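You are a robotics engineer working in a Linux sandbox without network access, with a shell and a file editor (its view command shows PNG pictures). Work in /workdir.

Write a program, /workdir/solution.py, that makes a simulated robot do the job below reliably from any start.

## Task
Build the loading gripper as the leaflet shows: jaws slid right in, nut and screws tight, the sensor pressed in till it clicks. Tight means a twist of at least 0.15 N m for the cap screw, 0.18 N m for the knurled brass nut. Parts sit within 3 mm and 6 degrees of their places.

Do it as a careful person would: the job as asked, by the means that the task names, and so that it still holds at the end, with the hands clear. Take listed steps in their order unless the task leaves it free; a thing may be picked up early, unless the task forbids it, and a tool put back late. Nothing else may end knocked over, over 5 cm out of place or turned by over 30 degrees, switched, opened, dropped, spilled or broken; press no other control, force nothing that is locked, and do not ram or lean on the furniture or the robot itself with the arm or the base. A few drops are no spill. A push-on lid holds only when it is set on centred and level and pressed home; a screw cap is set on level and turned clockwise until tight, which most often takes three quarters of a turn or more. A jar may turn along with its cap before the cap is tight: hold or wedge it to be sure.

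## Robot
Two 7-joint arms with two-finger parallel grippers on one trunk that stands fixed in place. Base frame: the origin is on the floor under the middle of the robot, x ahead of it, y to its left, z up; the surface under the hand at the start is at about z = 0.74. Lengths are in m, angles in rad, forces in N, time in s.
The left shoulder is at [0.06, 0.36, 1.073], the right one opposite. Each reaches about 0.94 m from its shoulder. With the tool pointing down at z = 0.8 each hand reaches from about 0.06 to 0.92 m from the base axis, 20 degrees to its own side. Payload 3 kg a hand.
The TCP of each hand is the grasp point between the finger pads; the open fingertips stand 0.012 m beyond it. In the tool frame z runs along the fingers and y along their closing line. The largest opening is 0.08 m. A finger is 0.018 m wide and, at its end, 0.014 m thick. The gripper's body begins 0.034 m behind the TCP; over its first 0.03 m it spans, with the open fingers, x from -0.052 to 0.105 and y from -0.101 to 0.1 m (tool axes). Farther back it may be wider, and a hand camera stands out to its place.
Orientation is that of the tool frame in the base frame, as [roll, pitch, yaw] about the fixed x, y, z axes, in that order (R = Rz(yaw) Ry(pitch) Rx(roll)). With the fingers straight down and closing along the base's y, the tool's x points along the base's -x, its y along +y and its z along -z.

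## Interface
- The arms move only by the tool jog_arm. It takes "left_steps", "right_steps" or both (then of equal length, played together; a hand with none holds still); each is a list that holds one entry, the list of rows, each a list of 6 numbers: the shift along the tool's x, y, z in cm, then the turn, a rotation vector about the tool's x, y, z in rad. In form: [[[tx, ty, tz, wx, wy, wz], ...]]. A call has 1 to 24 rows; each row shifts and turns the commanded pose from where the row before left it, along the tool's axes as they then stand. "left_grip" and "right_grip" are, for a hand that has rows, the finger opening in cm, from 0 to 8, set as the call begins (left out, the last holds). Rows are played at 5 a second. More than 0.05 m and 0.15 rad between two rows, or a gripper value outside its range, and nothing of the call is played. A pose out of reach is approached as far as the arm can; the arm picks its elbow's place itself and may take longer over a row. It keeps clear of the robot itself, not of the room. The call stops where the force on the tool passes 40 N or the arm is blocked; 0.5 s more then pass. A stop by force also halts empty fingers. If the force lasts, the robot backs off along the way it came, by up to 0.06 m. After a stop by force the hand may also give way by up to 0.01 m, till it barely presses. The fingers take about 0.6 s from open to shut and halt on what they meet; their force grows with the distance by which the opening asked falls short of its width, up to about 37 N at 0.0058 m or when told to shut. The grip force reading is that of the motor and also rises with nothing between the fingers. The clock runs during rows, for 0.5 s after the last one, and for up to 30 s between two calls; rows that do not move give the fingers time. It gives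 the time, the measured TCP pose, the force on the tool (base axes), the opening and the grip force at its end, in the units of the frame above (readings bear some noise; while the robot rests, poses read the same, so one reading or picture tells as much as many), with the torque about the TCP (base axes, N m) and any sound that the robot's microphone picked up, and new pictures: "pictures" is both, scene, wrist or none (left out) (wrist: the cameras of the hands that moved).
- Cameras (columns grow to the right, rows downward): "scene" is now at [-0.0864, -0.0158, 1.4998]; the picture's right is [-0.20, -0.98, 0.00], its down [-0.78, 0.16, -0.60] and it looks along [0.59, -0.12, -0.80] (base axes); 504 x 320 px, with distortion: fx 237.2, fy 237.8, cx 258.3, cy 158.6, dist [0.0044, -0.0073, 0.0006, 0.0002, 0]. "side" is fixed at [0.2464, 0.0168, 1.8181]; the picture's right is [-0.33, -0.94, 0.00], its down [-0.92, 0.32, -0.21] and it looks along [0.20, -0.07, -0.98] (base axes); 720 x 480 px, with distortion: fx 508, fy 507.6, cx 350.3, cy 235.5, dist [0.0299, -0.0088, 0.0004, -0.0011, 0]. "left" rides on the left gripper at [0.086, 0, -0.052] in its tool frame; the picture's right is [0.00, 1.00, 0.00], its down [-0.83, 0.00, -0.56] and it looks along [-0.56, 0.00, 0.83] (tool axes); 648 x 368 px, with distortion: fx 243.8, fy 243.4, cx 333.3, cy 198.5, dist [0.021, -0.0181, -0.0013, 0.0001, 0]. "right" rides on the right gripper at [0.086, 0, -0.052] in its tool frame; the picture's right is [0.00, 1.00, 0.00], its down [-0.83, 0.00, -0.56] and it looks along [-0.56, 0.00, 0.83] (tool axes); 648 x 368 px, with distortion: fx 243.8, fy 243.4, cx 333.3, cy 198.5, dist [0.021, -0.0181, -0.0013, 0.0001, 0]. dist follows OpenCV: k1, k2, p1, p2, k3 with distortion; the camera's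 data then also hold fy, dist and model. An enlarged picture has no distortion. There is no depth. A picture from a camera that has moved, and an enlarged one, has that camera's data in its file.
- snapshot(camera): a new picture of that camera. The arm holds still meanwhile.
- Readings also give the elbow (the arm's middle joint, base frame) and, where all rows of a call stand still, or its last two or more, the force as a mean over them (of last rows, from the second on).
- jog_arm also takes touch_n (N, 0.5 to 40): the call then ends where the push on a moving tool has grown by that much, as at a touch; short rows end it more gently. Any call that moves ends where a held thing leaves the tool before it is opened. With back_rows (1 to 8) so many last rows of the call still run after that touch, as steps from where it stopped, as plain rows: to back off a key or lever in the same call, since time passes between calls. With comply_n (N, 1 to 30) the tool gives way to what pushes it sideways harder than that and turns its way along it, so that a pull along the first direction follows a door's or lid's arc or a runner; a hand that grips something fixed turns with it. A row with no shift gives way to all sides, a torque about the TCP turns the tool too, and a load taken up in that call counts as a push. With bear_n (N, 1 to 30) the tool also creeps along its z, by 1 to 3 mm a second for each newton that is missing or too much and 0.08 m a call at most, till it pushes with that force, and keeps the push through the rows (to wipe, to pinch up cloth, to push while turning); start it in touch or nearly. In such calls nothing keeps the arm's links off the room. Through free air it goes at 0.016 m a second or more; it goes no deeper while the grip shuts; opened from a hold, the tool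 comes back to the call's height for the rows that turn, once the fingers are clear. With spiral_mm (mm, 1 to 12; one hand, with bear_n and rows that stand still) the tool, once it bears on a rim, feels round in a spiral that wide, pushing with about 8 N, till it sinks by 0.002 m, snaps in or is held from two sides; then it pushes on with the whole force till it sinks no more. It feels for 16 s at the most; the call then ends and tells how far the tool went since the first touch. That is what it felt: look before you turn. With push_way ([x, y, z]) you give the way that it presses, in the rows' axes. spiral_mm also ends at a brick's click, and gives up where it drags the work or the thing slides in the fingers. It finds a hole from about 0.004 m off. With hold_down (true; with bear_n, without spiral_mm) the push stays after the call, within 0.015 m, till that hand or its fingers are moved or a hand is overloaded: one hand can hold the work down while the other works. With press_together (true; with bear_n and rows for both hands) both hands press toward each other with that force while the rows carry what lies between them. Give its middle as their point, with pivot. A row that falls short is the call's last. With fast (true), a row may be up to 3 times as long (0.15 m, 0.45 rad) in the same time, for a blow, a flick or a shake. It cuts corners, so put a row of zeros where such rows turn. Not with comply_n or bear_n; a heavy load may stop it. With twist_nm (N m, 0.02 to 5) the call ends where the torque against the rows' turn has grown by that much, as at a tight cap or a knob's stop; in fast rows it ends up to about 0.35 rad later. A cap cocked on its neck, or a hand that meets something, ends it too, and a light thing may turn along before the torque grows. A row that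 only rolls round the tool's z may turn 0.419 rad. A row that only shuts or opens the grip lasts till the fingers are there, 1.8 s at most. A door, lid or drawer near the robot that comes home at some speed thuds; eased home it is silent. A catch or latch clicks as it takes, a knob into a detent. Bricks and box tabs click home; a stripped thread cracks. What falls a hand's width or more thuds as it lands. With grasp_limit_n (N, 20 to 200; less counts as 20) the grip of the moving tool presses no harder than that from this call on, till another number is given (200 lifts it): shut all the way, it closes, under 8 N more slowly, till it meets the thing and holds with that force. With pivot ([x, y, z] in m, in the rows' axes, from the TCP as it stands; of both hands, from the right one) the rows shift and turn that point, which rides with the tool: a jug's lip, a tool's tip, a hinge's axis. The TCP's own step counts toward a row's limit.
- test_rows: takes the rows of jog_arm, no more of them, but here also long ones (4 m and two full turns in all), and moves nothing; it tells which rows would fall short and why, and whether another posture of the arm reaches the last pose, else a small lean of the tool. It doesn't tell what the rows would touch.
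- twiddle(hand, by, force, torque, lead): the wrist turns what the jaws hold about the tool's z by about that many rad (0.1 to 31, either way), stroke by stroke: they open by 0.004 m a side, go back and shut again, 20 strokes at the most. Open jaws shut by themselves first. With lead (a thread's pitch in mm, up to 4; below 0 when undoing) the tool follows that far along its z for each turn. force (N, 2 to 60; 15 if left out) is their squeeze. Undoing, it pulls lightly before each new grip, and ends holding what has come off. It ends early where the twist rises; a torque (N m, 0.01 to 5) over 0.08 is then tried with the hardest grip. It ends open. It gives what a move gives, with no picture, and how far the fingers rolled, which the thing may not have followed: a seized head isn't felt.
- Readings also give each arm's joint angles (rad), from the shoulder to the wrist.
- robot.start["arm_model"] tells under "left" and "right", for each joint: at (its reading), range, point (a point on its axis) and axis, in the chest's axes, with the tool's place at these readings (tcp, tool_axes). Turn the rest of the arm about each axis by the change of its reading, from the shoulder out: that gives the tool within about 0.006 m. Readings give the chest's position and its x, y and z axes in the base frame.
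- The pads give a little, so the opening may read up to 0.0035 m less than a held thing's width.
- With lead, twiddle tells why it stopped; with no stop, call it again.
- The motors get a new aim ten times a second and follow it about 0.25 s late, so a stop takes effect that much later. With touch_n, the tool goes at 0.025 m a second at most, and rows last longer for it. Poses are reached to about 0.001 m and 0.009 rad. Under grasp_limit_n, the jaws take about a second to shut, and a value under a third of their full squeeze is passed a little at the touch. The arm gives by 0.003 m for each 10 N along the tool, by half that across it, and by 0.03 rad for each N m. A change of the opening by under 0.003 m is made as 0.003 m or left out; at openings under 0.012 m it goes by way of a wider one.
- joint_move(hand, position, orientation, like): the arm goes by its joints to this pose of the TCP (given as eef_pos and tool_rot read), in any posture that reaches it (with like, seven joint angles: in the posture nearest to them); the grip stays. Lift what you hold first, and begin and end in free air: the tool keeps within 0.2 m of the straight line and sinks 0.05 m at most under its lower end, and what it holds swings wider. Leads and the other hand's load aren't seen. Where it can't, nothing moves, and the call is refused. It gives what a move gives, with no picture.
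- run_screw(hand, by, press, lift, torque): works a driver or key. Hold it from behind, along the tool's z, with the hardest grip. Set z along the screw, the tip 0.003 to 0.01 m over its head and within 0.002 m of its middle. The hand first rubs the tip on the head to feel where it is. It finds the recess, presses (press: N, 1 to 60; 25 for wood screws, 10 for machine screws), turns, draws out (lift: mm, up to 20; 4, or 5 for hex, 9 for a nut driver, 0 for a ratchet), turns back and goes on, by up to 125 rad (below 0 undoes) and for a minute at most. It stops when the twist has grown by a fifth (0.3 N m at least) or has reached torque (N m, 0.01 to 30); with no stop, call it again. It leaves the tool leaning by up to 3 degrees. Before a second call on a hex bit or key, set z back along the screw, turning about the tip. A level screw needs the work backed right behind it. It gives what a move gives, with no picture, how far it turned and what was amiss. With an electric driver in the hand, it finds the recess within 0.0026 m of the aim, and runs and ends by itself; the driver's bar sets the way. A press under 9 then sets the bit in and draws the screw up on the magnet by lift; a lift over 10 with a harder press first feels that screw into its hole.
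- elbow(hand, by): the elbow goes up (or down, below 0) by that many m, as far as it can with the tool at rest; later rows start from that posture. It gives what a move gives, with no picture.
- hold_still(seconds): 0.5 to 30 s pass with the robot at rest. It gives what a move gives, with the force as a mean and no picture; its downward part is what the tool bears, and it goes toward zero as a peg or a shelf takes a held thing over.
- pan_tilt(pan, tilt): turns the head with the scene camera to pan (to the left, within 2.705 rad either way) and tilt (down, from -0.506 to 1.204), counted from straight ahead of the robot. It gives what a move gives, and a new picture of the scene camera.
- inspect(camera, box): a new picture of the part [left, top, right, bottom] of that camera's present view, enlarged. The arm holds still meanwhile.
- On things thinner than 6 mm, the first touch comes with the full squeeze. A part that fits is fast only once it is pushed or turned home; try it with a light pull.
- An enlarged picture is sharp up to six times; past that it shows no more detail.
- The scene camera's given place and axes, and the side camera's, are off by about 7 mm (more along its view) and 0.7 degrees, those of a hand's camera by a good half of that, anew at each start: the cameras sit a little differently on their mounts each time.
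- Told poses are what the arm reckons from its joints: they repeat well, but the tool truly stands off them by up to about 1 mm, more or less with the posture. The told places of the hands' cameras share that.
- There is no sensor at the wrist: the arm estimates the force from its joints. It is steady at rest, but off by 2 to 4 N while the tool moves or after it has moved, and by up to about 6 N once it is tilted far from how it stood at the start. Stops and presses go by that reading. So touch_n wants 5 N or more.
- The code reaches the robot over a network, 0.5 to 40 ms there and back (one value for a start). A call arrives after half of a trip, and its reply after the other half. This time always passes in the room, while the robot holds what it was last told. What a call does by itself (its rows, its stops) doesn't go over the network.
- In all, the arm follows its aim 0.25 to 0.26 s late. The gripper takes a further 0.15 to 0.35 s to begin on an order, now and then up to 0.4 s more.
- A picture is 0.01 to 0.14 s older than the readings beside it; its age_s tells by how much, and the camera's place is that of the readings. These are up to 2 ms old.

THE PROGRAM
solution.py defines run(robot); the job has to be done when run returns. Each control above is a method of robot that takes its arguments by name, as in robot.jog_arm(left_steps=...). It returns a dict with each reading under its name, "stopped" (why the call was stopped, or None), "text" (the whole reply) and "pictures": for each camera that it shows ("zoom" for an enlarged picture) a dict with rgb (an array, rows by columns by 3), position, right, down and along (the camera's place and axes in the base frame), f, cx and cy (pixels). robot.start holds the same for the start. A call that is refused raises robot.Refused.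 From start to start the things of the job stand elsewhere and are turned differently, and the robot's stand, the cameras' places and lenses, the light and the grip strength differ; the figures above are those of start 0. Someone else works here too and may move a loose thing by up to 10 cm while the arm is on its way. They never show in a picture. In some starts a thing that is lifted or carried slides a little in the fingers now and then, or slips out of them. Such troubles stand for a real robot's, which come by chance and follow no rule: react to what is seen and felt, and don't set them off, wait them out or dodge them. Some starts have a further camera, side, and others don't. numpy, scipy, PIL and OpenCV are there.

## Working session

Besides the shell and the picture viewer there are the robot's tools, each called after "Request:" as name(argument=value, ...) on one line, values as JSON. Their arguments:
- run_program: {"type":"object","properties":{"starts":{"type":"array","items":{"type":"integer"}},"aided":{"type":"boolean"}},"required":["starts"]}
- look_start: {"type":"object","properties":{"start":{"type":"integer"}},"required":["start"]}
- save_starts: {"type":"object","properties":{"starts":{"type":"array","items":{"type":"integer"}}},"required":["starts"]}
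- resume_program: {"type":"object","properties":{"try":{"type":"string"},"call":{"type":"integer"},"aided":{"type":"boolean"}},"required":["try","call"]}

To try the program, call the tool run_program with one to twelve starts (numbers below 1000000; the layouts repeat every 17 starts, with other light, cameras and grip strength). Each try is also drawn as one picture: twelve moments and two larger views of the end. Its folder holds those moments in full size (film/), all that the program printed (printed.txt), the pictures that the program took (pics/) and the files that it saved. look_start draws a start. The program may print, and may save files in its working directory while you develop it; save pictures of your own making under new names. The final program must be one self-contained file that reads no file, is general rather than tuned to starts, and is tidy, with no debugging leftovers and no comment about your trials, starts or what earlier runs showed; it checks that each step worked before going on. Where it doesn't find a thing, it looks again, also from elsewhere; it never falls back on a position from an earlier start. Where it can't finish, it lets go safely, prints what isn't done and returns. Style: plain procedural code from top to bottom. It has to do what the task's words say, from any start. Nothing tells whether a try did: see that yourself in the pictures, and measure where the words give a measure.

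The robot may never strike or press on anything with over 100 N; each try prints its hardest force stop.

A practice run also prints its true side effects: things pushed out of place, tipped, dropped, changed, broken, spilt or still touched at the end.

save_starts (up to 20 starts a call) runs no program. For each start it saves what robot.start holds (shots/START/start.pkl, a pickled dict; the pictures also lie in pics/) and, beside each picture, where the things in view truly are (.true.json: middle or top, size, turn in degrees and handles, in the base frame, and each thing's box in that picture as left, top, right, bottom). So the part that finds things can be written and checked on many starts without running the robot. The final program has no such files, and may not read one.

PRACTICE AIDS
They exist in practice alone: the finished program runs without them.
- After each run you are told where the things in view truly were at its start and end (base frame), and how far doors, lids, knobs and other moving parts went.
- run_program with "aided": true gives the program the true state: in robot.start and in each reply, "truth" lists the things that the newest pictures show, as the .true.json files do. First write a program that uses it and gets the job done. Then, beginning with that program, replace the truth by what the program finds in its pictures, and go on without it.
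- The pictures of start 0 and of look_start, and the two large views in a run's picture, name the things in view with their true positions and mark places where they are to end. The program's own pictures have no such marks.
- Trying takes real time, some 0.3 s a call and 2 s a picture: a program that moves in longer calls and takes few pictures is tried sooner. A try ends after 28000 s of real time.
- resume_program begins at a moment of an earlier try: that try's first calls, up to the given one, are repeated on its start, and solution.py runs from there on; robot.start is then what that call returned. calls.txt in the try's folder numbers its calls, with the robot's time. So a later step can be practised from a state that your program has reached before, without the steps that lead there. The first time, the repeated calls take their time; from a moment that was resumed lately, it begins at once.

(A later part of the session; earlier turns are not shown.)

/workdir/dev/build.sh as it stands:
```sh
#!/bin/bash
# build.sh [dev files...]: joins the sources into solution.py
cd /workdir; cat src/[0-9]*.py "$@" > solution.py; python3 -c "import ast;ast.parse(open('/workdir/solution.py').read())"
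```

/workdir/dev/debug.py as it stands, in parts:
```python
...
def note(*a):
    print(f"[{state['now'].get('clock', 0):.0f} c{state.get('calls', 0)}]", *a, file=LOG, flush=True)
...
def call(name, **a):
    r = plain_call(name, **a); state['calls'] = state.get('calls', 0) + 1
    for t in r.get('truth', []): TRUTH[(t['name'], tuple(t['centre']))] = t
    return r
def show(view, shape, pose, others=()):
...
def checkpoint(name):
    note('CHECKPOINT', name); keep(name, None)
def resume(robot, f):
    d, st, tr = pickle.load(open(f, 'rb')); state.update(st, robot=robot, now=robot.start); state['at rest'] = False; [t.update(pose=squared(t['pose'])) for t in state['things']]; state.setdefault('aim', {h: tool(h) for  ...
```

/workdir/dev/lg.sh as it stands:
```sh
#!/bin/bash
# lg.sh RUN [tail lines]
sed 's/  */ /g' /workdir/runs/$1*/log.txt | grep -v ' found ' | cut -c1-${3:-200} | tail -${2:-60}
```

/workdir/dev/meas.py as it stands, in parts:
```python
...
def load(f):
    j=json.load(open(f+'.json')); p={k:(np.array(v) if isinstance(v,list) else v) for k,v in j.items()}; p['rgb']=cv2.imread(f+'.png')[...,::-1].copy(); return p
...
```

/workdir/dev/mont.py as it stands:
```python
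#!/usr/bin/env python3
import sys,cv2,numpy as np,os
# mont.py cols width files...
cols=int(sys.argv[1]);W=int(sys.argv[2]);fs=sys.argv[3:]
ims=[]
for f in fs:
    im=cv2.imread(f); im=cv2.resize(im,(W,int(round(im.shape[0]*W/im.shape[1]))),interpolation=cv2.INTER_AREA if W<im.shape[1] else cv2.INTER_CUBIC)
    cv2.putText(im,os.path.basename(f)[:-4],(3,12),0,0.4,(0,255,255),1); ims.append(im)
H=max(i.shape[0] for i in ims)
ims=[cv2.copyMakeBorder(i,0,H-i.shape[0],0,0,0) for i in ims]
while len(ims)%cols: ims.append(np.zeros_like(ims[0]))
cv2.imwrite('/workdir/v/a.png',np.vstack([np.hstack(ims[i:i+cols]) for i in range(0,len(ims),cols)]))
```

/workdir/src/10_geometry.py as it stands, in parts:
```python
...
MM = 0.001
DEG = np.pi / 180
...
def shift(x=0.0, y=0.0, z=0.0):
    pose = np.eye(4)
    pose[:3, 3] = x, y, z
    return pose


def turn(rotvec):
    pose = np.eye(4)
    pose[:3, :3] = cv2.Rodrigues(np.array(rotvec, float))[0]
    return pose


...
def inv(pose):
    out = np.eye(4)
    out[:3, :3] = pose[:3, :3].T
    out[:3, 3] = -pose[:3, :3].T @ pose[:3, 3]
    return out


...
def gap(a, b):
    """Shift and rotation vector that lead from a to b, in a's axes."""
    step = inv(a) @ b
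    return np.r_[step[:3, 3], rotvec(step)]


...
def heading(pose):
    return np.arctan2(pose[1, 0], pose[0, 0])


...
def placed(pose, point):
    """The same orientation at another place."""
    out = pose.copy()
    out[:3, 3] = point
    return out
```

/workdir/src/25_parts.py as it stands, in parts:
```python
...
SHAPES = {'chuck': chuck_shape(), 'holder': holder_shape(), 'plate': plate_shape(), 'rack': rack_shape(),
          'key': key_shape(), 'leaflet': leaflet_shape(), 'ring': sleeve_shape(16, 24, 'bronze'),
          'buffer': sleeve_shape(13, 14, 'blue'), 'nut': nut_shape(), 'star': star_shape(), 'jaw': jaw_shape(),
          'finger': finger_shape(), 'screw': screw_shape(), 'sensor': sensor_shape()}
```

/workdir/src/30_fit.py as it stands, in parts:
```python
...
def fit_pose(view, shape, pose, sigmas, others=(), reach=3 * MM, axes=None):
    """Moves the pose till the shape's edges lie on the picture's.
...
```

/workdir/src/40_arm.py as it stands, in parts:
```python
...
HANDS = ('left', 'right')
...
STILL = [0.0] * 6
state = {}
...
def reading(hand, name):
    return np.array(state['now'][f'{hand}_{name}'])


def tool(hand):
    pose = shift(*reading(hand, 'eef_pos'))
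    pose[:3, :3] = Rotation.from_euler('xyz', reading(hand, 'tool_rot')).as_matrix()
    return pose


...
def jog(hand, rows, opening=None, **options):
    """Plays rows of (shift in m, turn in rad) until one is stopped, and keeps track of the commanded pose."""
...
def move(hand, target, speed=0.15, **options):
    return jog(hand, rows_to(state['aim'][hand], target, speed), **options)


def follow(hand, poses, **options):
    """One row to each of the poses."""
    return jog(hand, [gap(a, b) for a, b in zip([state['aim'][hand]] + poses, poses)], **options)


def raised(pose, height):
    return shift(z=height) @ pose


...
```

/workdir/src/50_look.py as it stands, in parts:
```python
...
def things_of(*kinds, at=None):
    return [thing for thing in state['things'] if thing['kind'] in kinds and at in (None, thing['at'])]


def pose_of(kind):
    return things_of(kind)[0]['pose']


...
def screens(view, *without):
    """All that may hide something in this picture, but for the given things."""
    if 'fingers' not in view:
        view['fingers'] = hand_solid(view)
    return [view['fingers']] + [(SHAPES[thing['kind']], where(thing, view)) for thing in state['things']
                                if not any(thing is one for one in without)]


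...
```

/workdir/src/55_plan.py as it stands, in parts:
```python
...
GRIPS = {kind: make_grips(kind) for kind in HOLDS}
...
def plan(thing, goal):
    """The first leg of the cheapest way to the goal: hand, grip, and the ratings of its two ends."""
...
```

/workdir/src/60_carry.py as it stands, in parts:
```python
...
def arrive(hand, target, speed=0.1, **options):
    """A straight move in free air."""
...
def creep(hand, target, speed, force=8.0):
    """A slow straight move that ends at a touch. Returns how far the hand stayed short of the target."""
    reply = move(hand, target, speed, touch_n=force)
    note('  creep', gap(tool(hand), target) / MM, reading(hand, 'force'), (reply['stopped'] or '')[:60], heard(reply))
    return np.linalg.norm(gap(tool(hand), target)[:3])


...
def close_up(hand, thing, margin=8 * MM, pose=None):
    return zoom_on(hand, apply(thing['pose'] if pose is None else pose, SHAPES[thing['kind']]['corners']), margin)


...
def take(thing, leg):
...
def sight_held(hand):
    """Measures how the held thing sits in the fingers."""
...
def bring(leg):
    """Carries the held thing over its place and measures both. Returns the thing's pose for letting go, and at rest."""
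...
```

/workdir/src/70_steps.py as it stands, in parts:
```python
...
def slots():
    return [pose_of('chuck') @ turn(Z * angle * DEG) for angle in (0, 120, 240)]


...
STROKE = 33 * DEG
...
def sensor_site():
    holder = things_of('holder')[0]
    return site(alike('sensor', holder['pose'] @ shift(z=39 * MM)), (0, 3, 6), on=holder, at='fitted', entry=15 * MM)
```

Request:
resume_program(try="023_start0", call=313)

```text
start 0: the program ran to its end; ended at 650 s after 81 calls; force stops 0; side effects: none; picture: runs/026_start0/film.png
truly, at the start (base frame, m): base jaw middle [0.61, 0.056, 0.757], turned 103.0 degrees; gripper finger middle [0.346, 0.01, 0.765], turned -73.0 degrees; base jaw middle [0.527, 0.054, 0.757], turned 45.0 degrees; gripper finger middle [0.441, 0.242, 0.765], turned -120.0 degrees; base jaw middle [0.513, 0.163, 0.757], turned -36.0 degrees; gripper finger middle [0.522, 0.292, 0.765], turned -138.0 degrees; bronze ring middle [0.522, -0.184, 0.752], turned 47.0 degrees; blue buffer middle [0.384, 0.171, 0.747], turned -87.0 degrees; pusher star middle [0.42, -0.188, 0.747], turned -148.0 degrees; cap screw middle [0.588, -0.203, 0.745], turned 140.0 degrees; cap screw middle [0.414, -0.303, 0.745], turned 37.0 degrees; cap screw middle [0.562, -0.339, 0.745], turned 153.0 degrees; knurled brass nut middle [0.442, -0.463, 0.746], turned 117.0 degrees; green sensor middle [0.565, -0.5, 0.749], turned 10.0 degrees; cross-handled hex key middle [0.652, -0.345, 0.798], turned -83.0 degrees; screw rack middle [0.51, -0.34, 0.754], turned -90.0 degrees
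truly, at the end (base frame, m): base jaw middle [0.581, -0.033, 0.813], turned 60.0 degrees; gripper finger middle [0.581, -0.108, 0.848], turned -60.0 degrees; base jaw middle [0.518, -0.07, 0.813], turned -180.0 degrees; gripper finger middle [0.582, -0.031, 0.848], turned 57.0 degrees; base jaw middle [0.58, -0.106, 0.813], turned -60.0 degrees; gripper finger middle [0.516, -0.069, 0.848], turned 180.0 degrees; bronze ring middle [0.56, -0.07, 0.808], turned 176.0 degrees; blue buffer middle [0.56, -0.07, 0.827], turned -43.0 degrees; pusher star middle [0.555, -0.079, 0.84], turned 150.0 degrees; cap screw middle [0.588, -0.203, 0.745], turned 140.0 degrees; cap screw middle [0.584, -0.028, 0.829], turned -85.0 degrees; cap screw middle [0.562, -0.339, 0.745], turned 153.0 degrees; knurled brass nut middle [0.56, -0.07, 0.853], turned -99.0 degrees; green sensor middle [0.565, -0.5, 0.749], turned 10.0 degrees; leaflet middle [0.834, -0.066, 0.873], turned -86.0 degrees; cross-handled hex key middle [0.652, -0.345, 0.798], turned -83.0 degrees
```

```bash
cd /workdir; dev/lg.sh 026 80 260; python3 dev/mont.py 4 380 runs/026_start0/s*.jpg
```

```text
[521 c313] [3.131 inf inf inf inf inf inf inf]
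[527 c317] body [-0.146 0.767 -0.113 0.402 0.153 -1.176] 0.93
[527 c318] finger [ 0.104 -0.127 -0.305 0.186 -0.624 7.165]
[527 c318] screw [ -0.241 0.08 -1.33 -5.486 -8.152 3134.454]
[528 c319] arrive 0 [ 0.366 0.51 0.139 0.813 -2.316 -0.844]
[531 c320] creep [ 0.043 0.351 0.038 0.813 -2.316 -0.844] [2.1 0. 2.2] 
[534 c322] turn [588.4 -26.7 847.2] 27 F [3.2 3.6 0. ] T [-0.09 -0.1 0.04] w 0.012 37.4 []
[538 c324] turn [588.3 -26.6 847.5] 27 F [ 1.6 3.9 -1.2] T [-0.13 0.08 -0.01] w 0.0117 37.0 []
[541 c327] finger [ -0.294 0.146 0.048 -0.303 -0.755 -19.78 ]
[541 c327] screw [ -0.114 -0.099 -1.908 4.955 8.92 -3128.923]
[543 c328] turn [588.3 -26.7 846.7] 27 F [1.2 3.6 0.5] T [ 0.05 -0.08 0.12] w 0.0117 37.0 []
[547 c330] turn [588.5 -27. 847. ] 26 F [3.2 1.6 2.4] T [ 0.12 0.12 -0.02] w 0.0117 37.2 []
[551 c332] turn [588. -26.9 847.1] 27 F [2.1 2.3 1.9] T [-0.03 0.04 -0.03] w 0.012 37.2 []
[555 c334] turn [588.2 -26.7 846.9] 27 F [2.1 3. 0.2] T [-0.14 0.09 0.04] w 0.012 36.8 []
[558 c336] turn [587.8 -26.9 847.1] 27 F [3. 3.4 0.1] T [-0.22 0.06 0. ] w 0.0122 36.5 []
[562 c338] turn [588.1 -26.6 847.1] 26 F [-0.2 3.3 0. ] T [-0.04 -0.02 0.06] w 0.0122 37.3 []
[566 c340] turn [586.4 -25.2 847.7] 53 F [ 0.9 0.5 -0.2] T [-0.07 0.09 0.22] w 0.012 37.1 ['stopped in row 4 (left hand): the torque grew by the amount asked; the commanded pose is now the measured one']
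[568 c341] hold [586.5 -25.2 847.7] 53 F [ 0.2 0.3 -0.4] T [-0.1 0.1 0.2] w 0.012 37.2 []
[570 c343] free [586.5 -25.2 847.7] 53 F [ 0.5 -0.3 -0.4] T [-0.12 0.09 0.22] w 0.0179 0.0 []
[570 c344] finger [-0.038 0.415 0.588 -0.261 -0.879 1.425]
[570 c344] screw [ -0.01 0.212 -3.593 4.59 8.128 -3130.357]
[574 c346] turn [587.9 -27. 847. ] 27 F [-1.2 5.5 2.3] T [-0.21 0.04 0.14] w 0.012 36.9 []
[577 c349] finger [ -0.126 -0.106 -0.22 -0.224 -0.828 -21.85 ]
[577 c349] screw [ 0.149 -0.25 -3.691 4.082 9.49 -3108.507]
[579 c350] turn [588.6 -26.7 846.9] 27 F [0.2 3.6 0.2] T [-0.08 0.2 -0.1 ] w 0.0122 37.2 []
[582 c352] turn [588.3 -26.9 846.9] 27 F [0.9 3.3 2. ] T [ 0.01 -0.01 -0.03] w 0.012 37.0 []
[586 c354] turn [585.2 -24.7 846.8] 71 F [2. 0.4 0.3] T [-0.12 0.23 0.1 ] w 0.012 36.7 ['stopped in row 4 (left hand): the torque grew by the amount asked; the commanded pose is now the measured one']
[588 c355] hold [585.1 -24.7 846.8] 71 F [1.8 0.3 0.4] T [-0.1 0.22 0.1 ] w 0.012 37.5 []
[591 c357] free [585.1 -24.7 846.8] 71 F [ 1.3 -0.4 0.2] T [-0.08 0.2 0.09] w 0.0179 0.0 []
[591 c358] finger [ 0.145 0.557 -0.368 0.541 -0.393 25.593]
[591 c358] screw [ -0.213 -0.413 -4.229 4.749 8.099 -3134.106]
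[594 c360] turn [586.8 -25.3 846.7] 50 F [-0.9 0.1 -0.9] T [-0.03 -0.09 0.28] w 0.0117 36.6 ['stopped in row 4 (left hand): the torque grew by the amount asked; the commanded pose is now the measured one']
[595 c361] hold [586.8 -25.4 846.7] 50 F [-1.1 0.6 -1. ] T [-0.04 -0.07 0.27] w 0.0117 36.7 []
[598 c363] free [586.8 -25.4 846.7] 50 F [-0.9 0.2 -0.8] T [-0.03 -0.1 0.27] w 0.0177 0.1 []
[598 c364] finger [ -0.07 -0.137 -0.05 -0.822 -0.643 -18.132]
[598 c364] screw [ -0.078 -0.154 -4.381 4.588 9.18 -3115.976]
[602 c366] turn [588.3 -27. 847.4] 27 F [0.9 1.7 0.3] T [-0.05 0.01 0.09] w 0.012 37.3 []
[606 c368] turn [588.2 -27.4 847.4] 27 F [-0.2 1.4 -0.8] T [-0.07 -0.2 0.1 ] w 0.0117 37.2 []
[609 c370] turn [588.3 -26.9 847.9] 27 F [ 1. 4. -0.6] T [-0.21 0.2 0.05] w 0.0117 37.1 []
[613 c372] turn [588.1 -27.1 847.6] 27 F [0.5 3.7 0. ] T [-0.34 0. -0.03] w 0.0117 36.8 []
[616 c375] finger [ -0.04 -0.152 0.019 -0.59 -0.756 -32.346]
[616 c375] screw [ 0.102 -0.539 -5.11 3.518 10.751 -3083.63 ]
[618 c376] turn [588.3 -26.9 847.2] 27 F [ 2. 3.1 -0.3] T [-0.07 0. -0.04] w 0.0117 37.3 []
[622 c378] turn [588.3 -26.9 847.7] 27 F [ 2. 2.3 -1.3] T [0.04 0.17 0.04] w 0.012 36.9 []
[626 c380] turn [588.3 -27.1 847.5] 27 F [0.6 4.4 1.6] T [-0.14 -0.05 0.11] w 0.0122 37.2 []
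[630 c382] turn [588.6 -27. 847.3] 27 F [1.7 3. 0.3] T [ 0. -0.02 0. ] w 0.0122 37.2 []
[634 c384] turn [588. -27. 847.8] 27 F [0.1 2. 0.4] T [-0.09 -0.02 0.01] w 0.0122 37.0 []
[638 c386] turn [587.8 -26.9 847.1] 27 F [1.4 1.1 0.1] T [ 0. -0.13 0.11] w 0.0122 37.0 []
[642 c388] turn [588.4 -27. 847.1] 26 F [ 0.6 3. -0.1] T [-0.13 -0.02 0. ] w 0.012 37.2 []
[645 c390] turn [586.5 -24.6 847.3] 57 F [2.5 0.5 0.2] T [-0.1 0. 0.05] w 0.0114 36.8 ['stopped in row 4 (left hand): the torque grew by the amount asked; the commanded pose is now the measured one']
[647 c391] hold [586.6 -24.6 847.3] 57 F [1.3 0.6 0.3] T [-0.11 0.04 0.03] w 0.0114 37.0 []
[650 c393] free [586.6 -24.6 847.3] 57 F [ 1.4 -0.3 0.3] T [-0.06 0. 0.04] w 0.0174 0.1 []
[650 c394] finger [ 0.591 0.217 0.428 0.153 -0.587 9.514]
[650 c394] screw [ -0.685 -0.281 -7.476 4.373 9.69 -3093.153]
[650 c394] CHECKPOINT c8
```

```bash
cd /workdir; cat > dev/e6.py <<'E'
def say(tag,h,r):
    note(tag,(tool(h)[:3,3]/MM).round(1),round(heading(tool(h))/DEG),'F',reading(h,'force'),'T',reading(h,'torque'),'w',reading(h,'width'),reading(h,'grip_force'),
         [l for l in r['text'].splitlines() if not l.startswith(('left_','right_','chest','head','clock','left j','right j'))])
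def run(robot):
    resume(robot,'/workdir/runs/026_start0/c8.pkl'); state['calls']=394
    try:
        f=things_of('finger')[0]; th=things_of('screw',at='fitted')[0]
        hand=min(HANDS,key=lambda h:tool(h)[2,3])
        Gs=GRIPS['screw']; 
        def look():
            view=close_up(hand,f,4*MM); others=screens(view,f)
            seen=fit_pose(view,SHAPES['finger'],f['pose'],[1*MM,1*MM,0.5*MM,0.002,0.002,0.02],others,2*MM)[0]
            note('finger',gap(f['pose'],seen)/MM); f['pose']=seen
            others=screens(view,th)
            seen=fit_pose(view,SHAPES['screw'],th['pose'],[.3*MM,.3*MM,3*MM,0.002,0.002,0.002],others,3*MM)[0]; show(view,SHAPES['screw'],seen,others)
            th['pose']=seen; note('screw',gap(f['pose'],seen)/MM)
        G=Gs['pose'][244]
        pose=placed(slots()[np.argmin([np.linalg.norm((s@shift(.048)-f['pose'])[:2,3]) for s in slots()])],f['pose'][:3,3])@shift(z=-6.3*MM)
        note(gap(tool(hand),pose@G))
        arc=[pose@shift(-1*MM*s)@turn(Z*STROKE*(1-2*s))@G for s in np.linspace(0,1,5)]
        move(hand,arc[0])
        for i in range(11):
            r=follow(hand,arc,opening=0,fast=True,grasp_limit_n=200); say('turn',hand,r)
            if i>4: say('hold',hand,call('hold_still',seconds=1))
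            say('free',hand,jog(hand,[STILL],0.018))
            r=follow(hand,arc[-2::-1],fast=True)
            if i%2==0: look()
        move(hand,raised(pose@G,0.06)); 
        checkpoint('c8')
    except Trouble as e: note('TROUBLE',e); print(e)
E
dev/build.sh dev/debug.py dev/e6.py
```

```text
(no output)
```

Request:
resume_program(try="026_start0", call=394)

```text
start 0: the program crashed; ended at 653 s after 2 calls; force stops 1, the hardest at 50 N; side effects: gripper finger1 is still touched; picture: runs/027_start0/film.png
truly, at the start (base frame, m): base jaw middle [0.61, 0.056, 0.757], turned 103.0 degrees; gripper finger middle [0.346, 0.01, 0.765], turned -73.0 degrees; base jaw middle [0.527, 0.054, 0.757], turned 45.0 degrees; gripper finger middle [0.441, 0.242, 0.765], turned -120.0 degrees; base jaw middle [0.513, 0.163, 0.757], turned -36.0 degrees; gripper finger middle [0.522, 0.292, 0.765], turned -138.0 degrees; bronze ring middle [0.522, -0.184, 0.752], turned 47.0 degrees; blue buffer middle [0.384, 0.171, 0.747], turned -87.0 degrees; pusher star middle [0.42, -0.188, 0.747], turned -148.0 degrees; cap screw middle [0.588, -0.203, 0.745], turned 140.0 degrees; cap screw middle [0.414, -0.303, 0.745], turned 37.0 degrees; cap screw middle [0.562, -0.339, 0.745], turned 153.0 degrees; knurled brass nut middle [0.442, -0.463, 0.746], turned 117.0 degrees; green sensor middle [0.565, -0.5, 0.749], turned 10.0 degrees; cross-handled hex key middle [0.652, -0.345, 0.798], turned -83.0 degrees; screw rack middle [0.51, -0.34, 0.754], turned -90.0 degrees
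truly, at the end (base frame, m): base jaw middle [0.581, -0.033, 0.813], turned 60.0 degrees; gripper finger middle [0.581, -0.108, 0.848], turned -60.0 degrees; base jaw middle [0.518, -0.07, 0.813], turned -180.0 degrees; gripper finger middle [0.579, -0.029, 0.849], turned 53.0 degrees; base jaw middle [0.58, -0.106, 0.813], turned -60.0 degrees; gripper finger middle [0.516, -0.069, 0.848], turned 180.0 degrees; bronze ring middle [0.56, -0.07, 0.808], turned 176.0 degrees; blue buffer middle [0.56, -0.07, 0.827], turned -43.0 degrees; pusher star middle [0.555, -0.079, 0.84], turned 150.0 degrees; cap screw middle [0.588, -0.203, 0.745], turned 140.0 degrees; cap screw middle [0.583, -0.027, 0.83], turned -91.0 degrees; cap screw middle [0.562, -0.339, 0.745], turned 153.0 degrees; knurled brass nut middle [0.56, -0.07, 0.853], turned -99.0 degrees; green sensor middle [0.565, -0.5, 0.749], turned 10.0 degrees; leaflet middle [0.834, -0.066, 0.873], turned -86.0 degrees; cross-handled hex key middle [0.652, -0.345, 0.798], turned -83.0 degrees
Traceback (most recent call last):
  File "solution.py", line 1612, in run
    r=follow(hand,arc,opening=0,fast=True,grasp_limit_n=200); say('turn',hand,r)
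  File "solution.py", line 830, in follow
    return jog(hand, [gap(a, b) for a, b in zip([state['aim'][hand]] + poses, poses)], **options)
  File "solution.py", line 808, in jog
    reply = call('jog_arm', **{f'{hand}_steps': [rows[i:i + 24]]}, **options)
  File "solution.py", line 1573, in call
    r = plain_call(name, **a); state['calls'] = state.get('calls', 0) + 1
  File "solution.py", line 731, in call
    reply = getattr(state['robot'], name)(**arguments)
Refused: row 1 steps farther than a row can; nothing moved
```

```bash
cd /workdir; dev/lg.sh 027 80 260; python3 dev/mont.py 3 480 runs/027_start0/s*.jpg
```

```text
[650 c394] [ 0. -0.001 -0. -0.005 0.004 3.098][ WARN:0@0.023] global loadsave.cpp:275 findDecoder imread_('runs/027_start0/s*.jpg'): can't open/read file: check file path/integrity
Traceback (most recent call last):
  File "/workdir/dev/mont.py", line 7, in <module>
    im=cv2.imread(f); im=cv2.resize(im,(W,int(round(im.shape[0]*W/im.shape[1]))),interpolation=cv2.INTER_AREA if W<im.shape[1] else cv2.INTER_CUBIC)
                                                    ^^^^^^^^
AttributeError: 'NoneType' object has no attribute 'shape'
```

```bash
cd /workdir; sed -i "s/G=Gs\['pose'\]\[244\]/G=Gs['pose'][248]/; s/note(gap(tool(hand),pose@G))/note(gap(tool(hand),pose@G)); assert abs(gap(tool(hand),pose@G)[5])<0.7/" dev/e6.py; dev/build.sh dev/debug.py dev/e6.py
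```

```text
(no output)
```

Request:
resume_program(try="026_start0", call=394)

```text
start 0: the program ran to its end; ended at 718 s after 53 calls; force stops 0; side effects: none; picture: runs/028_start0/film.png
truly, at the start (base frame, m): base jaw middle [0.61, 0.056, 0.757], turned 103.0 degrees; gripper finger middle [0.346, 0.01, 0.765], turned -73.0 degrees; base jaw middle [0.527, 0.054, 0.757], turned 45.0 degrees; gripper finger middle [0.441, 0.242, 0.765], turned -120.0 degrees; base jaw middle [0.513, 0.163, 0.757], turned -36.0 degrees; gripper finger middle [0.522, 0.292, 0.765], turned -138.0 degrees; bronze ring middle [0.522, -0.184, 0.752], turned 47.0 degrees; blue buffer middle [0.384, 0.171, 0.747], turned -87.0 degrees; pusher star middle [0.42, -0.188, 0.747], turned -148.0 degrees; cap screw middle [0.588, -0.203, 0.745], turned 140.0 degrees; cap screw middle [0.414, -0.303, 0.745], turned 37.0 degrees; cap screw middle [0.562, -0.339, 0.745], turned 153.0 degrees; knurled brass nut middle [0.442, -0.463, 0.746], turned 117.0 degrees; green sensor middle [0.565, -0.5, 0.749], turned 10.0 degrees; cross-handled hex key middle [0.652, -0.345, 0.798], turned -83.0 degrees; screw rack middle [0.51, -0.34, 0.754], turned -90.0 degrees
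truly, at the end (base frame, m): base jaw middle [0.581, -0.033, 0.813], turned 59.0 degrees; gripper finger middle [0.581, -0.108, 0.848], turned -60.0 degrees; base jaw middle [0.518, -0.07, 0.813], turned -180.0 degrees; gripper finger middle [0.582, -0.031, 0.848], turned 56.0 degrees; base jaw middle [0.58, -0.106, 0.813], turned -60.0 degrees; gripper finger middle [0.516, -0.069, 0.848], turned 180.0 degrees; bronze ring middle [0.56, -0.07, 0.808], turned 176.0 degrees; blue buffer middle [0.56, -0.07, 0.827], turned -43.0 degrees; pusher star middle [0.555, -0.079, 0.84], turned 150.0 degrees; cap screw middle [0.588, -0.203, 0.745], turned 140.0 degrees; cap screw middle [0.584, -0.028, 0.828], turned -21.0 degrees; cap screw middle [0.562, -0.339, 0.745], turned 153.0 degrees; knurled brass nut middle [0.56, -0.07, 0.853], turned -99.0 degrees; green sensor middle [0.565, -0.5, 0.749], turned 10.0 degrees; leaflet middle [0.834, -0.066, 0.873], turned -86.0 degrees; cross-handled hex key middle [0.652, -0.345, 0.798], turned -83.0 degrees
```

```bash
cd /workdir; dev/lg.sh 028 80 260; python3 dev/mont.py 3 480 runs/028_start0/s*.jpg
```

```text
[650 c394] [ 0. -0.001 -0. -0.003 -0.004 -0.043]
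[653 c396] turn [588. -26.4 848.3] 26 F [2. 2.8 0.6] T [ 0.05 0.1 -0.05] w 0.0122 36.8 []
[654 c397] free [587.7 -27.1 848.1] 27 F [1.4 0.3 0.4] T [-0.01 0.13 0.08] w 0.0182 0.1 []
[657 c400] finger [-0.406 0.363 -0.208 -0.074 -0.561 8.738]
[657 c400] screw [ -0.246 -0.684 -7.621 3.496 9.428 -3101.895]
[659 c401] turn [587.9 -26.6 847.7] 26 F [2.1 3.9 1.3] T [-0.05 0.07 0.09] w 0.0122 37.4 []
[660 c402] free [587.5 -27.4 847.7] 27 F [-0.3 0.3 0.8] T [-0.03 0. 0.12] w 0.0182 0.2 []
[663 c404] turn [588.1 -26.6 847.9] 27 F [2.9 4.1 1.3] T [-0.03 0.27 0.08] w 0.012 36.9 []
[665 c405] free [586.9 -27.6 848. ] 27 F [1.7 1. 0.6] T [-0.09 0.24 0.21] w 0.0179 0.2 []
[667 c408] finger [-0.334 0.184 -0.175 -0.378 -0.42 2.262]
[667 c408] screw [ 0.043 -0.693 -7.744 2.736 9.04 -3104.161]
[669 c409] turn [588. -26.6 847.7] 27 F [2.9 2.5 0.3] T [-0.07 0.07 0.14] w 0.0117 37.1 []
[670 c410] free [586.7 -27.5 847.8] 27 F [ 0.6 -0.1 0.7] T [0.05 0.12 0.2 ] w 0.0177 0.1 []
[673 c412] turn [587.2 -27.3 848.2] 27 F [-0.1 -1. 1.7] T [-0.04 -0.08 0.15] w 0.0117 36.9 []
[674 c413] free [587.3 -27.4 848.2] 27 F [-0.7 -0.3 1.8] T [-0.05 -0.01 0.13] w 0.0177 0.0 []
[677 c416] finger [ 0.433 -0.605 0.413 -0.098 -0.604 -21.582]
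[677 c416] screw [ 0.061 -0.731 -8.164 1.169 9.783 -3082.579]
[679 c417] turn [587.1 -27.4 848. ] 27 F [ 1.4 -0.4 -0.6] T [-0.01 0.18 0.07] w 0.0117 37.0 []
[680 c418] hold [587.1 -27.3 848. ] 27 F [ 1.6 -0.1 -0.8] T [-0.02 0.17 0.08] w 0.0117 36.9 []
[681 c419] free [587.1 -27.3 848. ] 27 F [ 1.7 0.4 -0.7] T [-0.06 0.17 0.09] w 0.0177 0.1 []
[685 c421] turn [586.7 -27.6 849.1] 27 F [0.4 0.9 1.1] T [-0.37 -0.05 0.12] w 0.0117 37.3 []
[686 c422] hold [586.7 -27.6 849.1] 27 F [-0.2 1.7 1.9] T [-0.37 -0.08 0.12] w 0.0117 37.3 []
[687 c423] free [586.6 -27.6 847.7] 27 F [ 0.6 0.9 -0.5] T [-0.24 -0.03 0.15] w 0.0177 0.1 []
[690 c426] finger [ 0.177 0.136 0.01 -0.176 -0.586 2.129]
[690 c426] screw [ -0.103 -0.854 -8.306 0.078 9.649 -3084.71 ]
[692 c427] turn [586.8 -27.8 848.3] 27 F [ 0.5 0.4 -0.7] T [-0.13 0.31 0.04] w 0.012 36.7 []
[693 c428] hold [587. -27.6 848.3] 27 F [-0.5 0. -0.7] T [-0.08 0.28 0.05] w 0.012 37.5 []
[695 c429] free [587. -27.6 848.3] 27 F [ 1.9 -0.2 -0.8] T [-0.09 0.23 0.04] w 0.0179 0.0 []
[698 c431] turn [587.2 -27.2 848. ] 27 F [ 1.1 -0.5 0.5] T [-0.11 -0.05 0.03] w 0.012 37.0 []
[699 c432] hold [587.4 -27.3 848. ] 27 F [0.2 0.8 0. ] T [-0.11 -0.01 -0.03] w 0.012 37.1 []
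[701 c433] free [587.4 -27.3 848. ] 27 F [0.3 0.6 0.1] T [-0.08 -0.02 -0.02] w 0.0179 0.1 []
[703 c436] finger [-0.055 0.025 0.082 -0.336 -0.307 -1.041]
[703 c436] screw [ -0.047 -0.839 -8.371 -0.592 9.795 -3083.669]
[705 c437] turn [586.8 -27.9 848. ] 26 F [-1.5 0.6 0.7] T [-0.14 0.05 0.01] w 0.012 36.8 []
[707 c438] hold [586.8 -27.9 848. ] 27 F [-1.9 0.5 0.6] T [-0.13 0.06 0.02] w 0.012 36.8 []
[708 c439] free [587. -27.4 848. ] 27 F [0.5 0.2 0.1] T [-0.14 -0.01 0.05] w 0.0179 0.0 []
[711 c441] turn [586.6 -27.6 848. ] 27 F [ 0.4 1.3 -0.4] T [-0.33 0.04 0.09] w 0.012 37.2 []
[713 c442] hold [586.7 -27.4 848. ] 27 F [-0.2 1.5 -0.5] T [-0.33 0.07 0.07] w 0.012 36.9 []
[714 c443] free [586.7 -27.4 848. ] 27 F [-0.1 2.6 -0.5] T [-0.37 0.06 0.06] w 0.0179 0.1 []
[716 c446] finger [ 0.089 0.165 -0.029 -0.049 -0.587 0.357]
[716 c446] screw [ -0.171 -0.902 -8.363 -1.623 9.396 -3084.028]
[718 c447] CHECKPOINT c8
```

```bash
cd /workdir; python3 - <<'E'
s=open('dev/e6.py').read()
s=s.replace("026_start0/c8.pkl'); state['calls']=394","028_start0/c8.pkl'); state['calls']=447")
a=s.index("        move(hand,arc[0])"); b=s.index("        checkpoint('c8')")
s=s[:a]+'''        note([t for t in robot.start.get('truth',[]) if 'screw' in t['name'] or 'nut' in t['name']])
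        arrive(hand,raised(pose@G,0.018),0.05,opening=0.02)
        creep(hand,pose@G,0.01)
        for tw in (0.15,0.2,0.25,0.3,0.35,0.4,0.5,0.7):
            move(hand,pose@turn(Z*0.1)@G,opening=0.018)
            say('grip',hand,jog(hand,[STILL],0))
            r=follow(hand,[pose@turn(Z*a)@G for a in np.linspace(0.08,-0.1,10)],twist_nm=tw); say(f'turn {tw}',hand,r)
            say('free',hand,jog(hand,[STILL],0.018))
        look()
        note([t for t in state['now'].get('truth',[]) if 'screw' in t['name'] or 'nut' in t['name']])
        move(hand,pose@G)
        move(hand,raised(pose@G,0.06)); 
        th=things_of('sensor')[0]
        leg=plan(th,sensor_site()); take(th,leg); checkpoint('c9')
        hand=leg['hand']; pose,rest=bring(leg); back=inv(state['held'][hand][1]); note('rest',rest[2,3],pose[2,3])
        arrive(hand,raised(rest,0.019)@back,0.04)
        for z in (12,9,6,4,2,0,-2,-4,-6):
            r=move(hand,raised(rest,z*MM)@back,0.005,touch_n=8); say(f'sensor {z}',hand,r)
            if r['stopped']: break
        sight_held(hand); note('sensor over holder',gap(pose_of('holder'),tool(hand)@state['held'][hand][1])/MM)
'''+s[b:]
open('dev/e6.py','w').write(s)
E
dev/build.sh dev/debug.py dev/e6.py
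```

```text
(no output)
```

Request:
resume_program(try="028_start0", call=447, aided=true)

```text
start 0: the program ran to its end; ended at 805 s after 63 calls; force stops 0; side effects: gripper sensor is still touched; picture: runs/029_start0/film.png
truly, at the start (base frame, m): base jaw middle [0.61, 0.056, 0.757], turned 103.0 degrees; gripper finger middle [0.346, 0.01, 0.765], turned -73.0 degrees; base jaw middle [0.527, 0.054, 0.757], turned 45.0 degrees; gripper finger middle [0.441, 0.242, 0.765], turned -120.0 degrees; base jaw middle [0.513, 0.163, 0.757], turned -36.0 degrees; gripper finger middle [0.522, 0.292, 0.765], turned -138.0 degrees; bronze ring middle [0.522, -0.184, 0.752], turned 47.0 degrees; blue buffer middle [0.384, 0.171, 0.747], turned -87.0 degrees; pusher star middle [0.42, -0.188, 0.747], turned -148.0 degrees; cap screw middle [0.588, -0.203, 0.745], turned 140.0 degrees; cap screw middle [0.414, -0.303, 0.745], turned 37.0 degrees; cap screw middle [0.562, -0.339, 0.745], turned 153.0 degrees; knurled brass nut middle [0.442, -0.463, 0.746], turned 117.0 degrees; green sensor middle [0.565, -0.5, 0.749], turned 10.0 degrees; cross-handled hex key middle [0.652, -0.345, 0.798], turned -83.0 degrees; screw rack middle [0.51, -0.34, 0.754], turned -90.0 degrees
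truly, at the end (base frame, m): base jaw middle [0.581, -0.033, 0.813], turned 59.0 degrees; gripper finger middle [0.581, -0.108, 0.848], turned -60.0 degrees; base jaw middle [0.518, -0.07, 0.813], turned -180.0 degrees; gripper finger middle [0.582, -0.031, 0.848], turned 56.0 degrees; base jaw middle [0.58, -0.106, 0.813], turned -60.0 degrees; gripper finger middle [0.516, -0.069, 0.848], turned 180.0 degrees; bronze ring middle [0.56, -0.07, 0.808], turned 176.0 degrees; blue buffer middle [0.56, -0.07, 0.827], turned -43.0 degrees; pusher star middle [0.555, -0.079, 0.84], turned 150.0 degrees; cap screw middle [0.588, -0.203, 0.745], turned 140.0 degrees; cap screw middle [0.584, -0.028, 0.828], turned -23.0 degrees; cap screw middle [0.562, -0.339, 0.745], turned 153.0 degrees; knurled brass nut middle [0.56, -0.07, 0.853], turned -99.0 degrees; green sensor middle [0.51, 0.018, 0.808], turned 156.0 degrees; leaflet middle [0.834, -0.066, 0.873], turned -86.0 degrees; screw rack middle [0.51, -0.34, 0.754], turned -90.0 degrees
```

```bash
cd /workdir; dev/lg.sh 029 80 300; python3 dev/mont.py 3 480 runs/029_start0/s*.jpg
```

```text
[718 c447] [ 0.001 -0.001 0.06 0.003 -0.003 -0.003]
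[718 c447] [{'name': 'cap screw', 'centre': [0.588, -0.203, 0.745], 'size': [0.013, 0.013, 0.025], 'yaw': 140.0, 'tilt': 79, 'foot_top_z': [0.735, 0.756]}, {'name': 'cap screw', 'centre': [0.584, -0.028, 0.828], 'size': [0.013, 0.013, 0.025], 'yaw': -21.0, 'tilt': 0, 'foot_top_z': [0.816, 0.841]}, {
[719 c448] arrive 0 [ 1.16 0.279 -0.093 2.662 -3.412 -1.387]
[722 c449] creep [ 0.944 -0.291 0.306 2.662 -3.412 -1.387] [ 0.8 -0.2 -0.2] 
[724 c451] grip [584.8 -24.4 847.9] 65 F [ 1.8 -0.4 0.4] T [-0.08 0.12 0.08] w 0.0114 36.5 []
[725 c452] turn 0.15 [585.4 -25. 848. ] 63 F [1. 0. 0.2] T [0.05 0.13 0.16] w 0.0114 37.1 ['stopped in row 4 (left hand): the torque grew by the amount asked; the commanded pose is now the measured one']
[726 c453] free [585.3 -25. 847.9] 63 F [ 1.1 0. -0.2] T [-0.01 0.09 0.15] w 0.0174 0.1 []
[728 c455] grip [585.8 -23.7 848. ] 66 F [ 1. -0.2 1. ] T [-0.17 -0.01 0.13] w 0.0114 36.9 []
[729 c456] turn 0.2 [586.2 -23.8 848.1] 64 F [1.4 0.3 1.2] T [ 0.02 -0.04 0.2 ] w 0.0114 36.8 ['stopped in row 3 (left hand): the torque grew by the amount asked; the commanded pose is now the measured one']
[731 c457] free [586.2 -23.9 848.1] 64 F [ 1. -0.2 1.1] T [-0.06 -0.05 0.2 ] w 0.0185 0.1 []
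[732 c459] grip [585. -23.8 847.8] 66 F [3.6 0.3 1.5] T [-0.09 0.2 0.18] w 0.0114 36.8 []
[736 c460] turn 0.25 [586.3 -25. 848. ] 54 F [ 6.2 -2. 0.9] T [0.01 0.34 0.34] w 0.0117 37.2 []
[737 c461] free [585.5 -24.7 847.9] 54 F [ 3.1 -1.1 0.3] T [0.15 0.34 0.13] w 0.0177 0.0 []
[739 c463] grip [584.9 -24.3 848. ] 66 F [ 3. -0.3 -0.4] T [-0.01 0.01 0.09] w 0.0114 37.7 []
[742 c464] turn 0.3 [586.3 -24.4 848.2] 55 F [ 7.1 -0.1 0.2] T [-0.24 0.14 0.18] w 0.0117 37.3 []
[744 c465] free [585.6 -24.2 847.5] 54 F [3.3 0.8 0.2] T [-0.03 0.14 0.04] w 0.0177 0.0 []
[746 c467] grip [585.2 -23.6 847.6] 66 F [ 2.1 -0.6 0.4] T [0.06 0.07 0.08] w 0.0114 36.7 []
[748 c468] turn 0.35 [586.6 -24.3 847.9] 54 F [ 1.3 -1.9 0. ] T [-0.11 -0.18 0.23] w 0.0117 37.3 []
[750 c469] free [585.4 -23.9 847.9] 54 F [ 0.6 -0.1 -0.2] T [0.06 0.14 0.08] w 0.0177 0.0 []
[752 c471] grip [585.3 -23.9 848. ] 65 F [ 1. -0.1 1.4] T [ 0.04 -0.01 -0.03] w 0.0114 37.3 []
[755 c472] turn 0.4 [586.7 -24.4 848.1] 54 F [ 3.1 -2.5 0. ] T [ 0.01 -0.16 0.28] w 0.0117 37.1 []
[756 c473] free [585.6 -24.2 847. ] 54 F [ 1.1 -2.5 -0.7] T [0.2 0.01 0.15] w 0.0177 0.1 []
[758 c475] grip [585.2 -23.8 847.7] 65 F [ 1.9 0.8 -0.4] T [-0.17 -0.04 0.11] w 0.0114 36.5 []
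[761 c476] turn 0.5 [586.3 -24.6 847.9] 54 F [2.4 1. 0.4] T [-0.09 0.28 0.31] w 0.0117 37.0 []
[762 c477] free [585.2 -24.5 847.8] 54 F [2.4 0.5 0. ] T [0.02 0.32 0.18] w 0.0177 0.0 []
[764 c479] grip [584.7 -24. 848. ] 66 F [1.8 0.5 1.7] T [-0.09 0.08 0.19] w 0.0114 36.9 []
[767 c480] turn 0.7 [586.4 -24.4 848. ] 54 F [ 4.8 -0.4 0.4] T [ 0. -0.03 0.35] w 0.0117 37.8 []
[768 c481] free [585.9 -23.9 847.5] 54 F [-0.4 -0.9 0.8] T [ 0.16 -0.15 0.21] w 0.0177 0.0 []
[769 c483] finger [ 0.21 -0.205 0.004 -0.19 -0.842 -1.955]
[769 c483] screw [ -0.519 -0.389 -8.161 -1.331 9.215 -3082.079]
[769 c483] [{'name': 'cap screw', 'centre': [0.588, -0.203, 0.745], 'size': [0.013, 0.013, 0.025], 'yaw': 140.0, 'tilt': 79, 'foot_top_z': [0.735, 0.756]}, {'name': 'cap screw', 'centre': [0.584, -0.028, 0.828], 'size': [0.013, 0.013, 0.025], 'yaw': -23.0, 'tilt': 0, 'foot_top_z': [0.816, 0.841]}, {
[771 c485] plan sensor right to fitted 3.73 0.99 2.74 tilts [20, 75] grip [-6.761 0. 38.812]
[782 c490] sight sensor [-0.419 -1.316 0.815 -8.714 -1.163 -0.737] 0.67
[784 c491] arrive 0 [-0.153 0.48 0.006 -1.184 -1.483 1.142]
[785 c493] sight sensor [ 0.728 0.026 -0.823 3.808 -7.058 0.306] 0.77
[786 c494] arrive 0 [0.592 0.288 0.037 0.09 5.578 4.738]
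[787 c495] creep [0.254 0.389 0.315 0.09 5.578 4.738] [-0.8 0.1 -0.3] 
[788 c496] creep [-0.052 0.404 0.531 0.09 5.578 4.738] [-0.5 0. -0.1] 
[789 c497] grip 14.8 37.1 [ 1.1 0.5 -0.5]
[793 c500] held [ 9.792 -0.056 -6.672 -0.408 80.546 -1.523] 0.64 0.72 14.8
[793 c500] CHECKPOINT c9
[800 c504] body [ 1.192 0.195 -0.276 -0.032 0.199 5.108] 0.91
[800 c505] base holder [ 0.081 -0.427 0. -0.055 -0.062 0.001] 0.65
[800 c506] held [ 0.353 -0.021 -0.154 -0.394 3.367 -1.121] 0.74 0.75 14.8
[800 c506] rest 0.7799440549945179 0.7799440549945179
[802 c507] arrive 0 [ 0.552 -0.098 0.488 -4.461 -4.248 1.636]
[804 c508] sensor 12 [504.4 19.1 824. ] -15 F [ 2.3 0.9 -2. ] T [-0.36 -0.13 0.09] w 0.0148 37.2 ["stopped in row 8 (right hand): the force on the tool changed by as much as was asked; the commanded pose now lies on the row's line, as far along as the tool got"]
[805 c510] held [-0.036 -0.018 -0.045 0.125 -3.691 0.377] 0.75 0.75 14.8
[805 c510] sensor over holder [ 0.221 0.532 55.352 -0.494 -0.702 -2351.454]
[805 c510] CHECKPOINT c8
```

View /workdir/v/a.png

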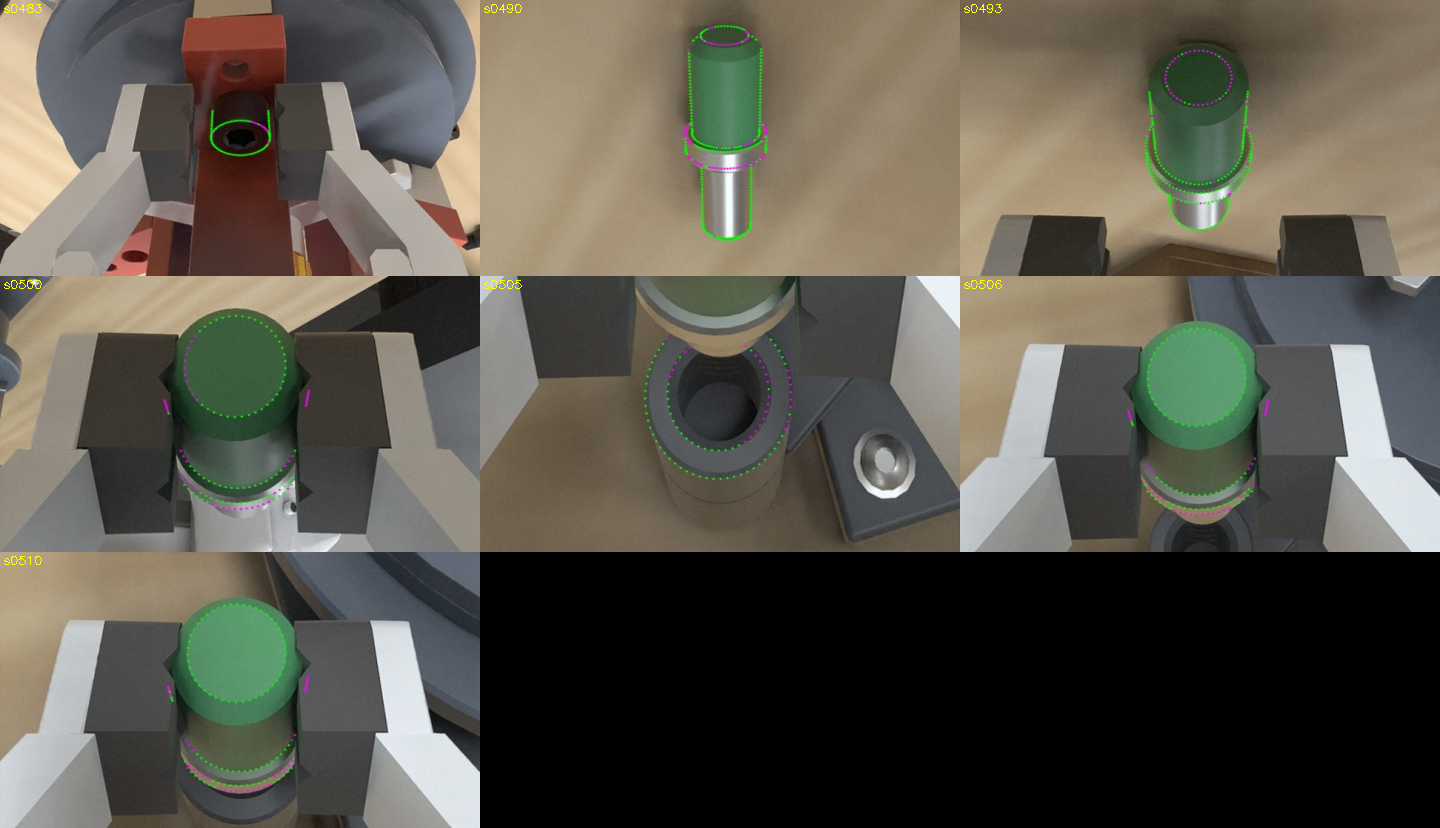

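```bash
cd /workdir; cat dev/dimfit.py; python3 - <<'E'
import cv2,pickle,numpy as np
ims=[]
for f in ('0490','0493'):
    v=pickle.load(open(f'runs/029_start0/s{f}.pkl','rb'))[0]; im=(255*(v['rgb'][...,::-1]/255)**0.7).astype(np.uint8)
    ims.append(cv2.resize(im[:,200:450],None,fx=2.5,fy=2.5,interpolation=cv2.INTER_CUBIC))
cv2.imwrite('v/a.png',np.hstack(ims))
E
```

```text
exec(open('/workdir/dev/env.py').read())
def dimfit(make,p0,files,zs,names=None,sig=0.5,rounds=4):
    """zs: for each file the known z (mm) of the origin and its sigma, or None"""
    S=[shot(f) for f in files]; poses=[s[2] for s in S]; p=np.array(p0,float); n=len(p)
    for it in range(rounds):
        shape=make(*p); obs=[]
        for (v,k,_,o,at),P in zip(S,poses):
            pts,tan=seen_edges(v,shape,P,o); px,nn,off,st=find_edges(v,P,pts,tan,5 if it<2 else 3); m,w=choose_edges(off,st,2.5 if it<2 else 1.2)
            g=w>.15; obs.append((px[g]+nn[g]*m[g,None],nn[g],w[g]))
        def res(x,cache={}):
            key=tuple(x[:n])
            if key not in cache: cache[key]=make(*x[:n])
            sh=cache[key]; out=[]
            for i,((v,k,_,o,at),P,(q,qn,w),z) in enumerate(zip(S,poses,obs,zs)):
                d=x[n+6*i:n+6*i+6]*[MM,MM,MM,.01,.01,.01]; Q=P@nudge(d)
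                k2=(key,i)
                if k2 not in cache: cache[k2]=seen_edges(v,sh,P,o)
                pts,tan=cache[k2]; a=project(v,apply(Q,pts)); t=unit(project(v,apply(Q,pts+1e-4*tan))-a); nr=t[:,::-1]*[1,-1]
                f=lambda a,nr:np.c_[a,6*(nr[:,0]**2-nr[:,1]**2),12*nr[:,0]*nr[:,1]]
                j=cKDTree(f(a,nr)).query(f(q,qn))[1]
                out.append(np.sum((q-a[j])*nr[j],1)*np.sign(np.sum(nr[j]*qn,1))*np.sqrt(np.minimum(w,1)))
                out.append(d[3:]*20)
                if z: out.append([10*(Q[2,3]/MM-z[0])/z[1],*(10*Q[2,:2]/.003)])
            return np.concatenate(out+[(x[:n]-p0)/sig])
        x0=np.r_[p,np.zeros(6*len(S))]
        for _ in range(3):
            r=res(x0); J=np.array([(res(x0+e)-r)/.02 for e in np.eye(len(x0))*.02]).T; J=np.clip(J,-60,60); w=1/np.sqrt(1+(r/.7)**2)
            k=0
            x0=x0-np.linalg.lstsq(J*w[:,None],r*w,rcond=None)[0]
        p=x0[:n]; poses=[P@nudge(x0[n+6*i:n+6*i+6]*[MM,MM,MM,.01,.01,.01]) for i,P in enumerate(poses)]
    print(p.round(2),'rms',np.median(abs(res(x0))).round(3))
    for f,s,P in zip(files,S,poses): print(' ',f[-8:-4],(P[:3,3]/MM).round(1),'was',(s[2][:3,3]/MM).round(1),'in tool',(gap(s[0]['tool'],P)[:3]/MM).round(1),round(edge_share(s[0],make(*p),P,s[3]),2))
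    save([overlay(s[0],[(make(*p),P)],1,s[3]) for s,P in zip(S,poses)][:6],2,780)
    return p
```

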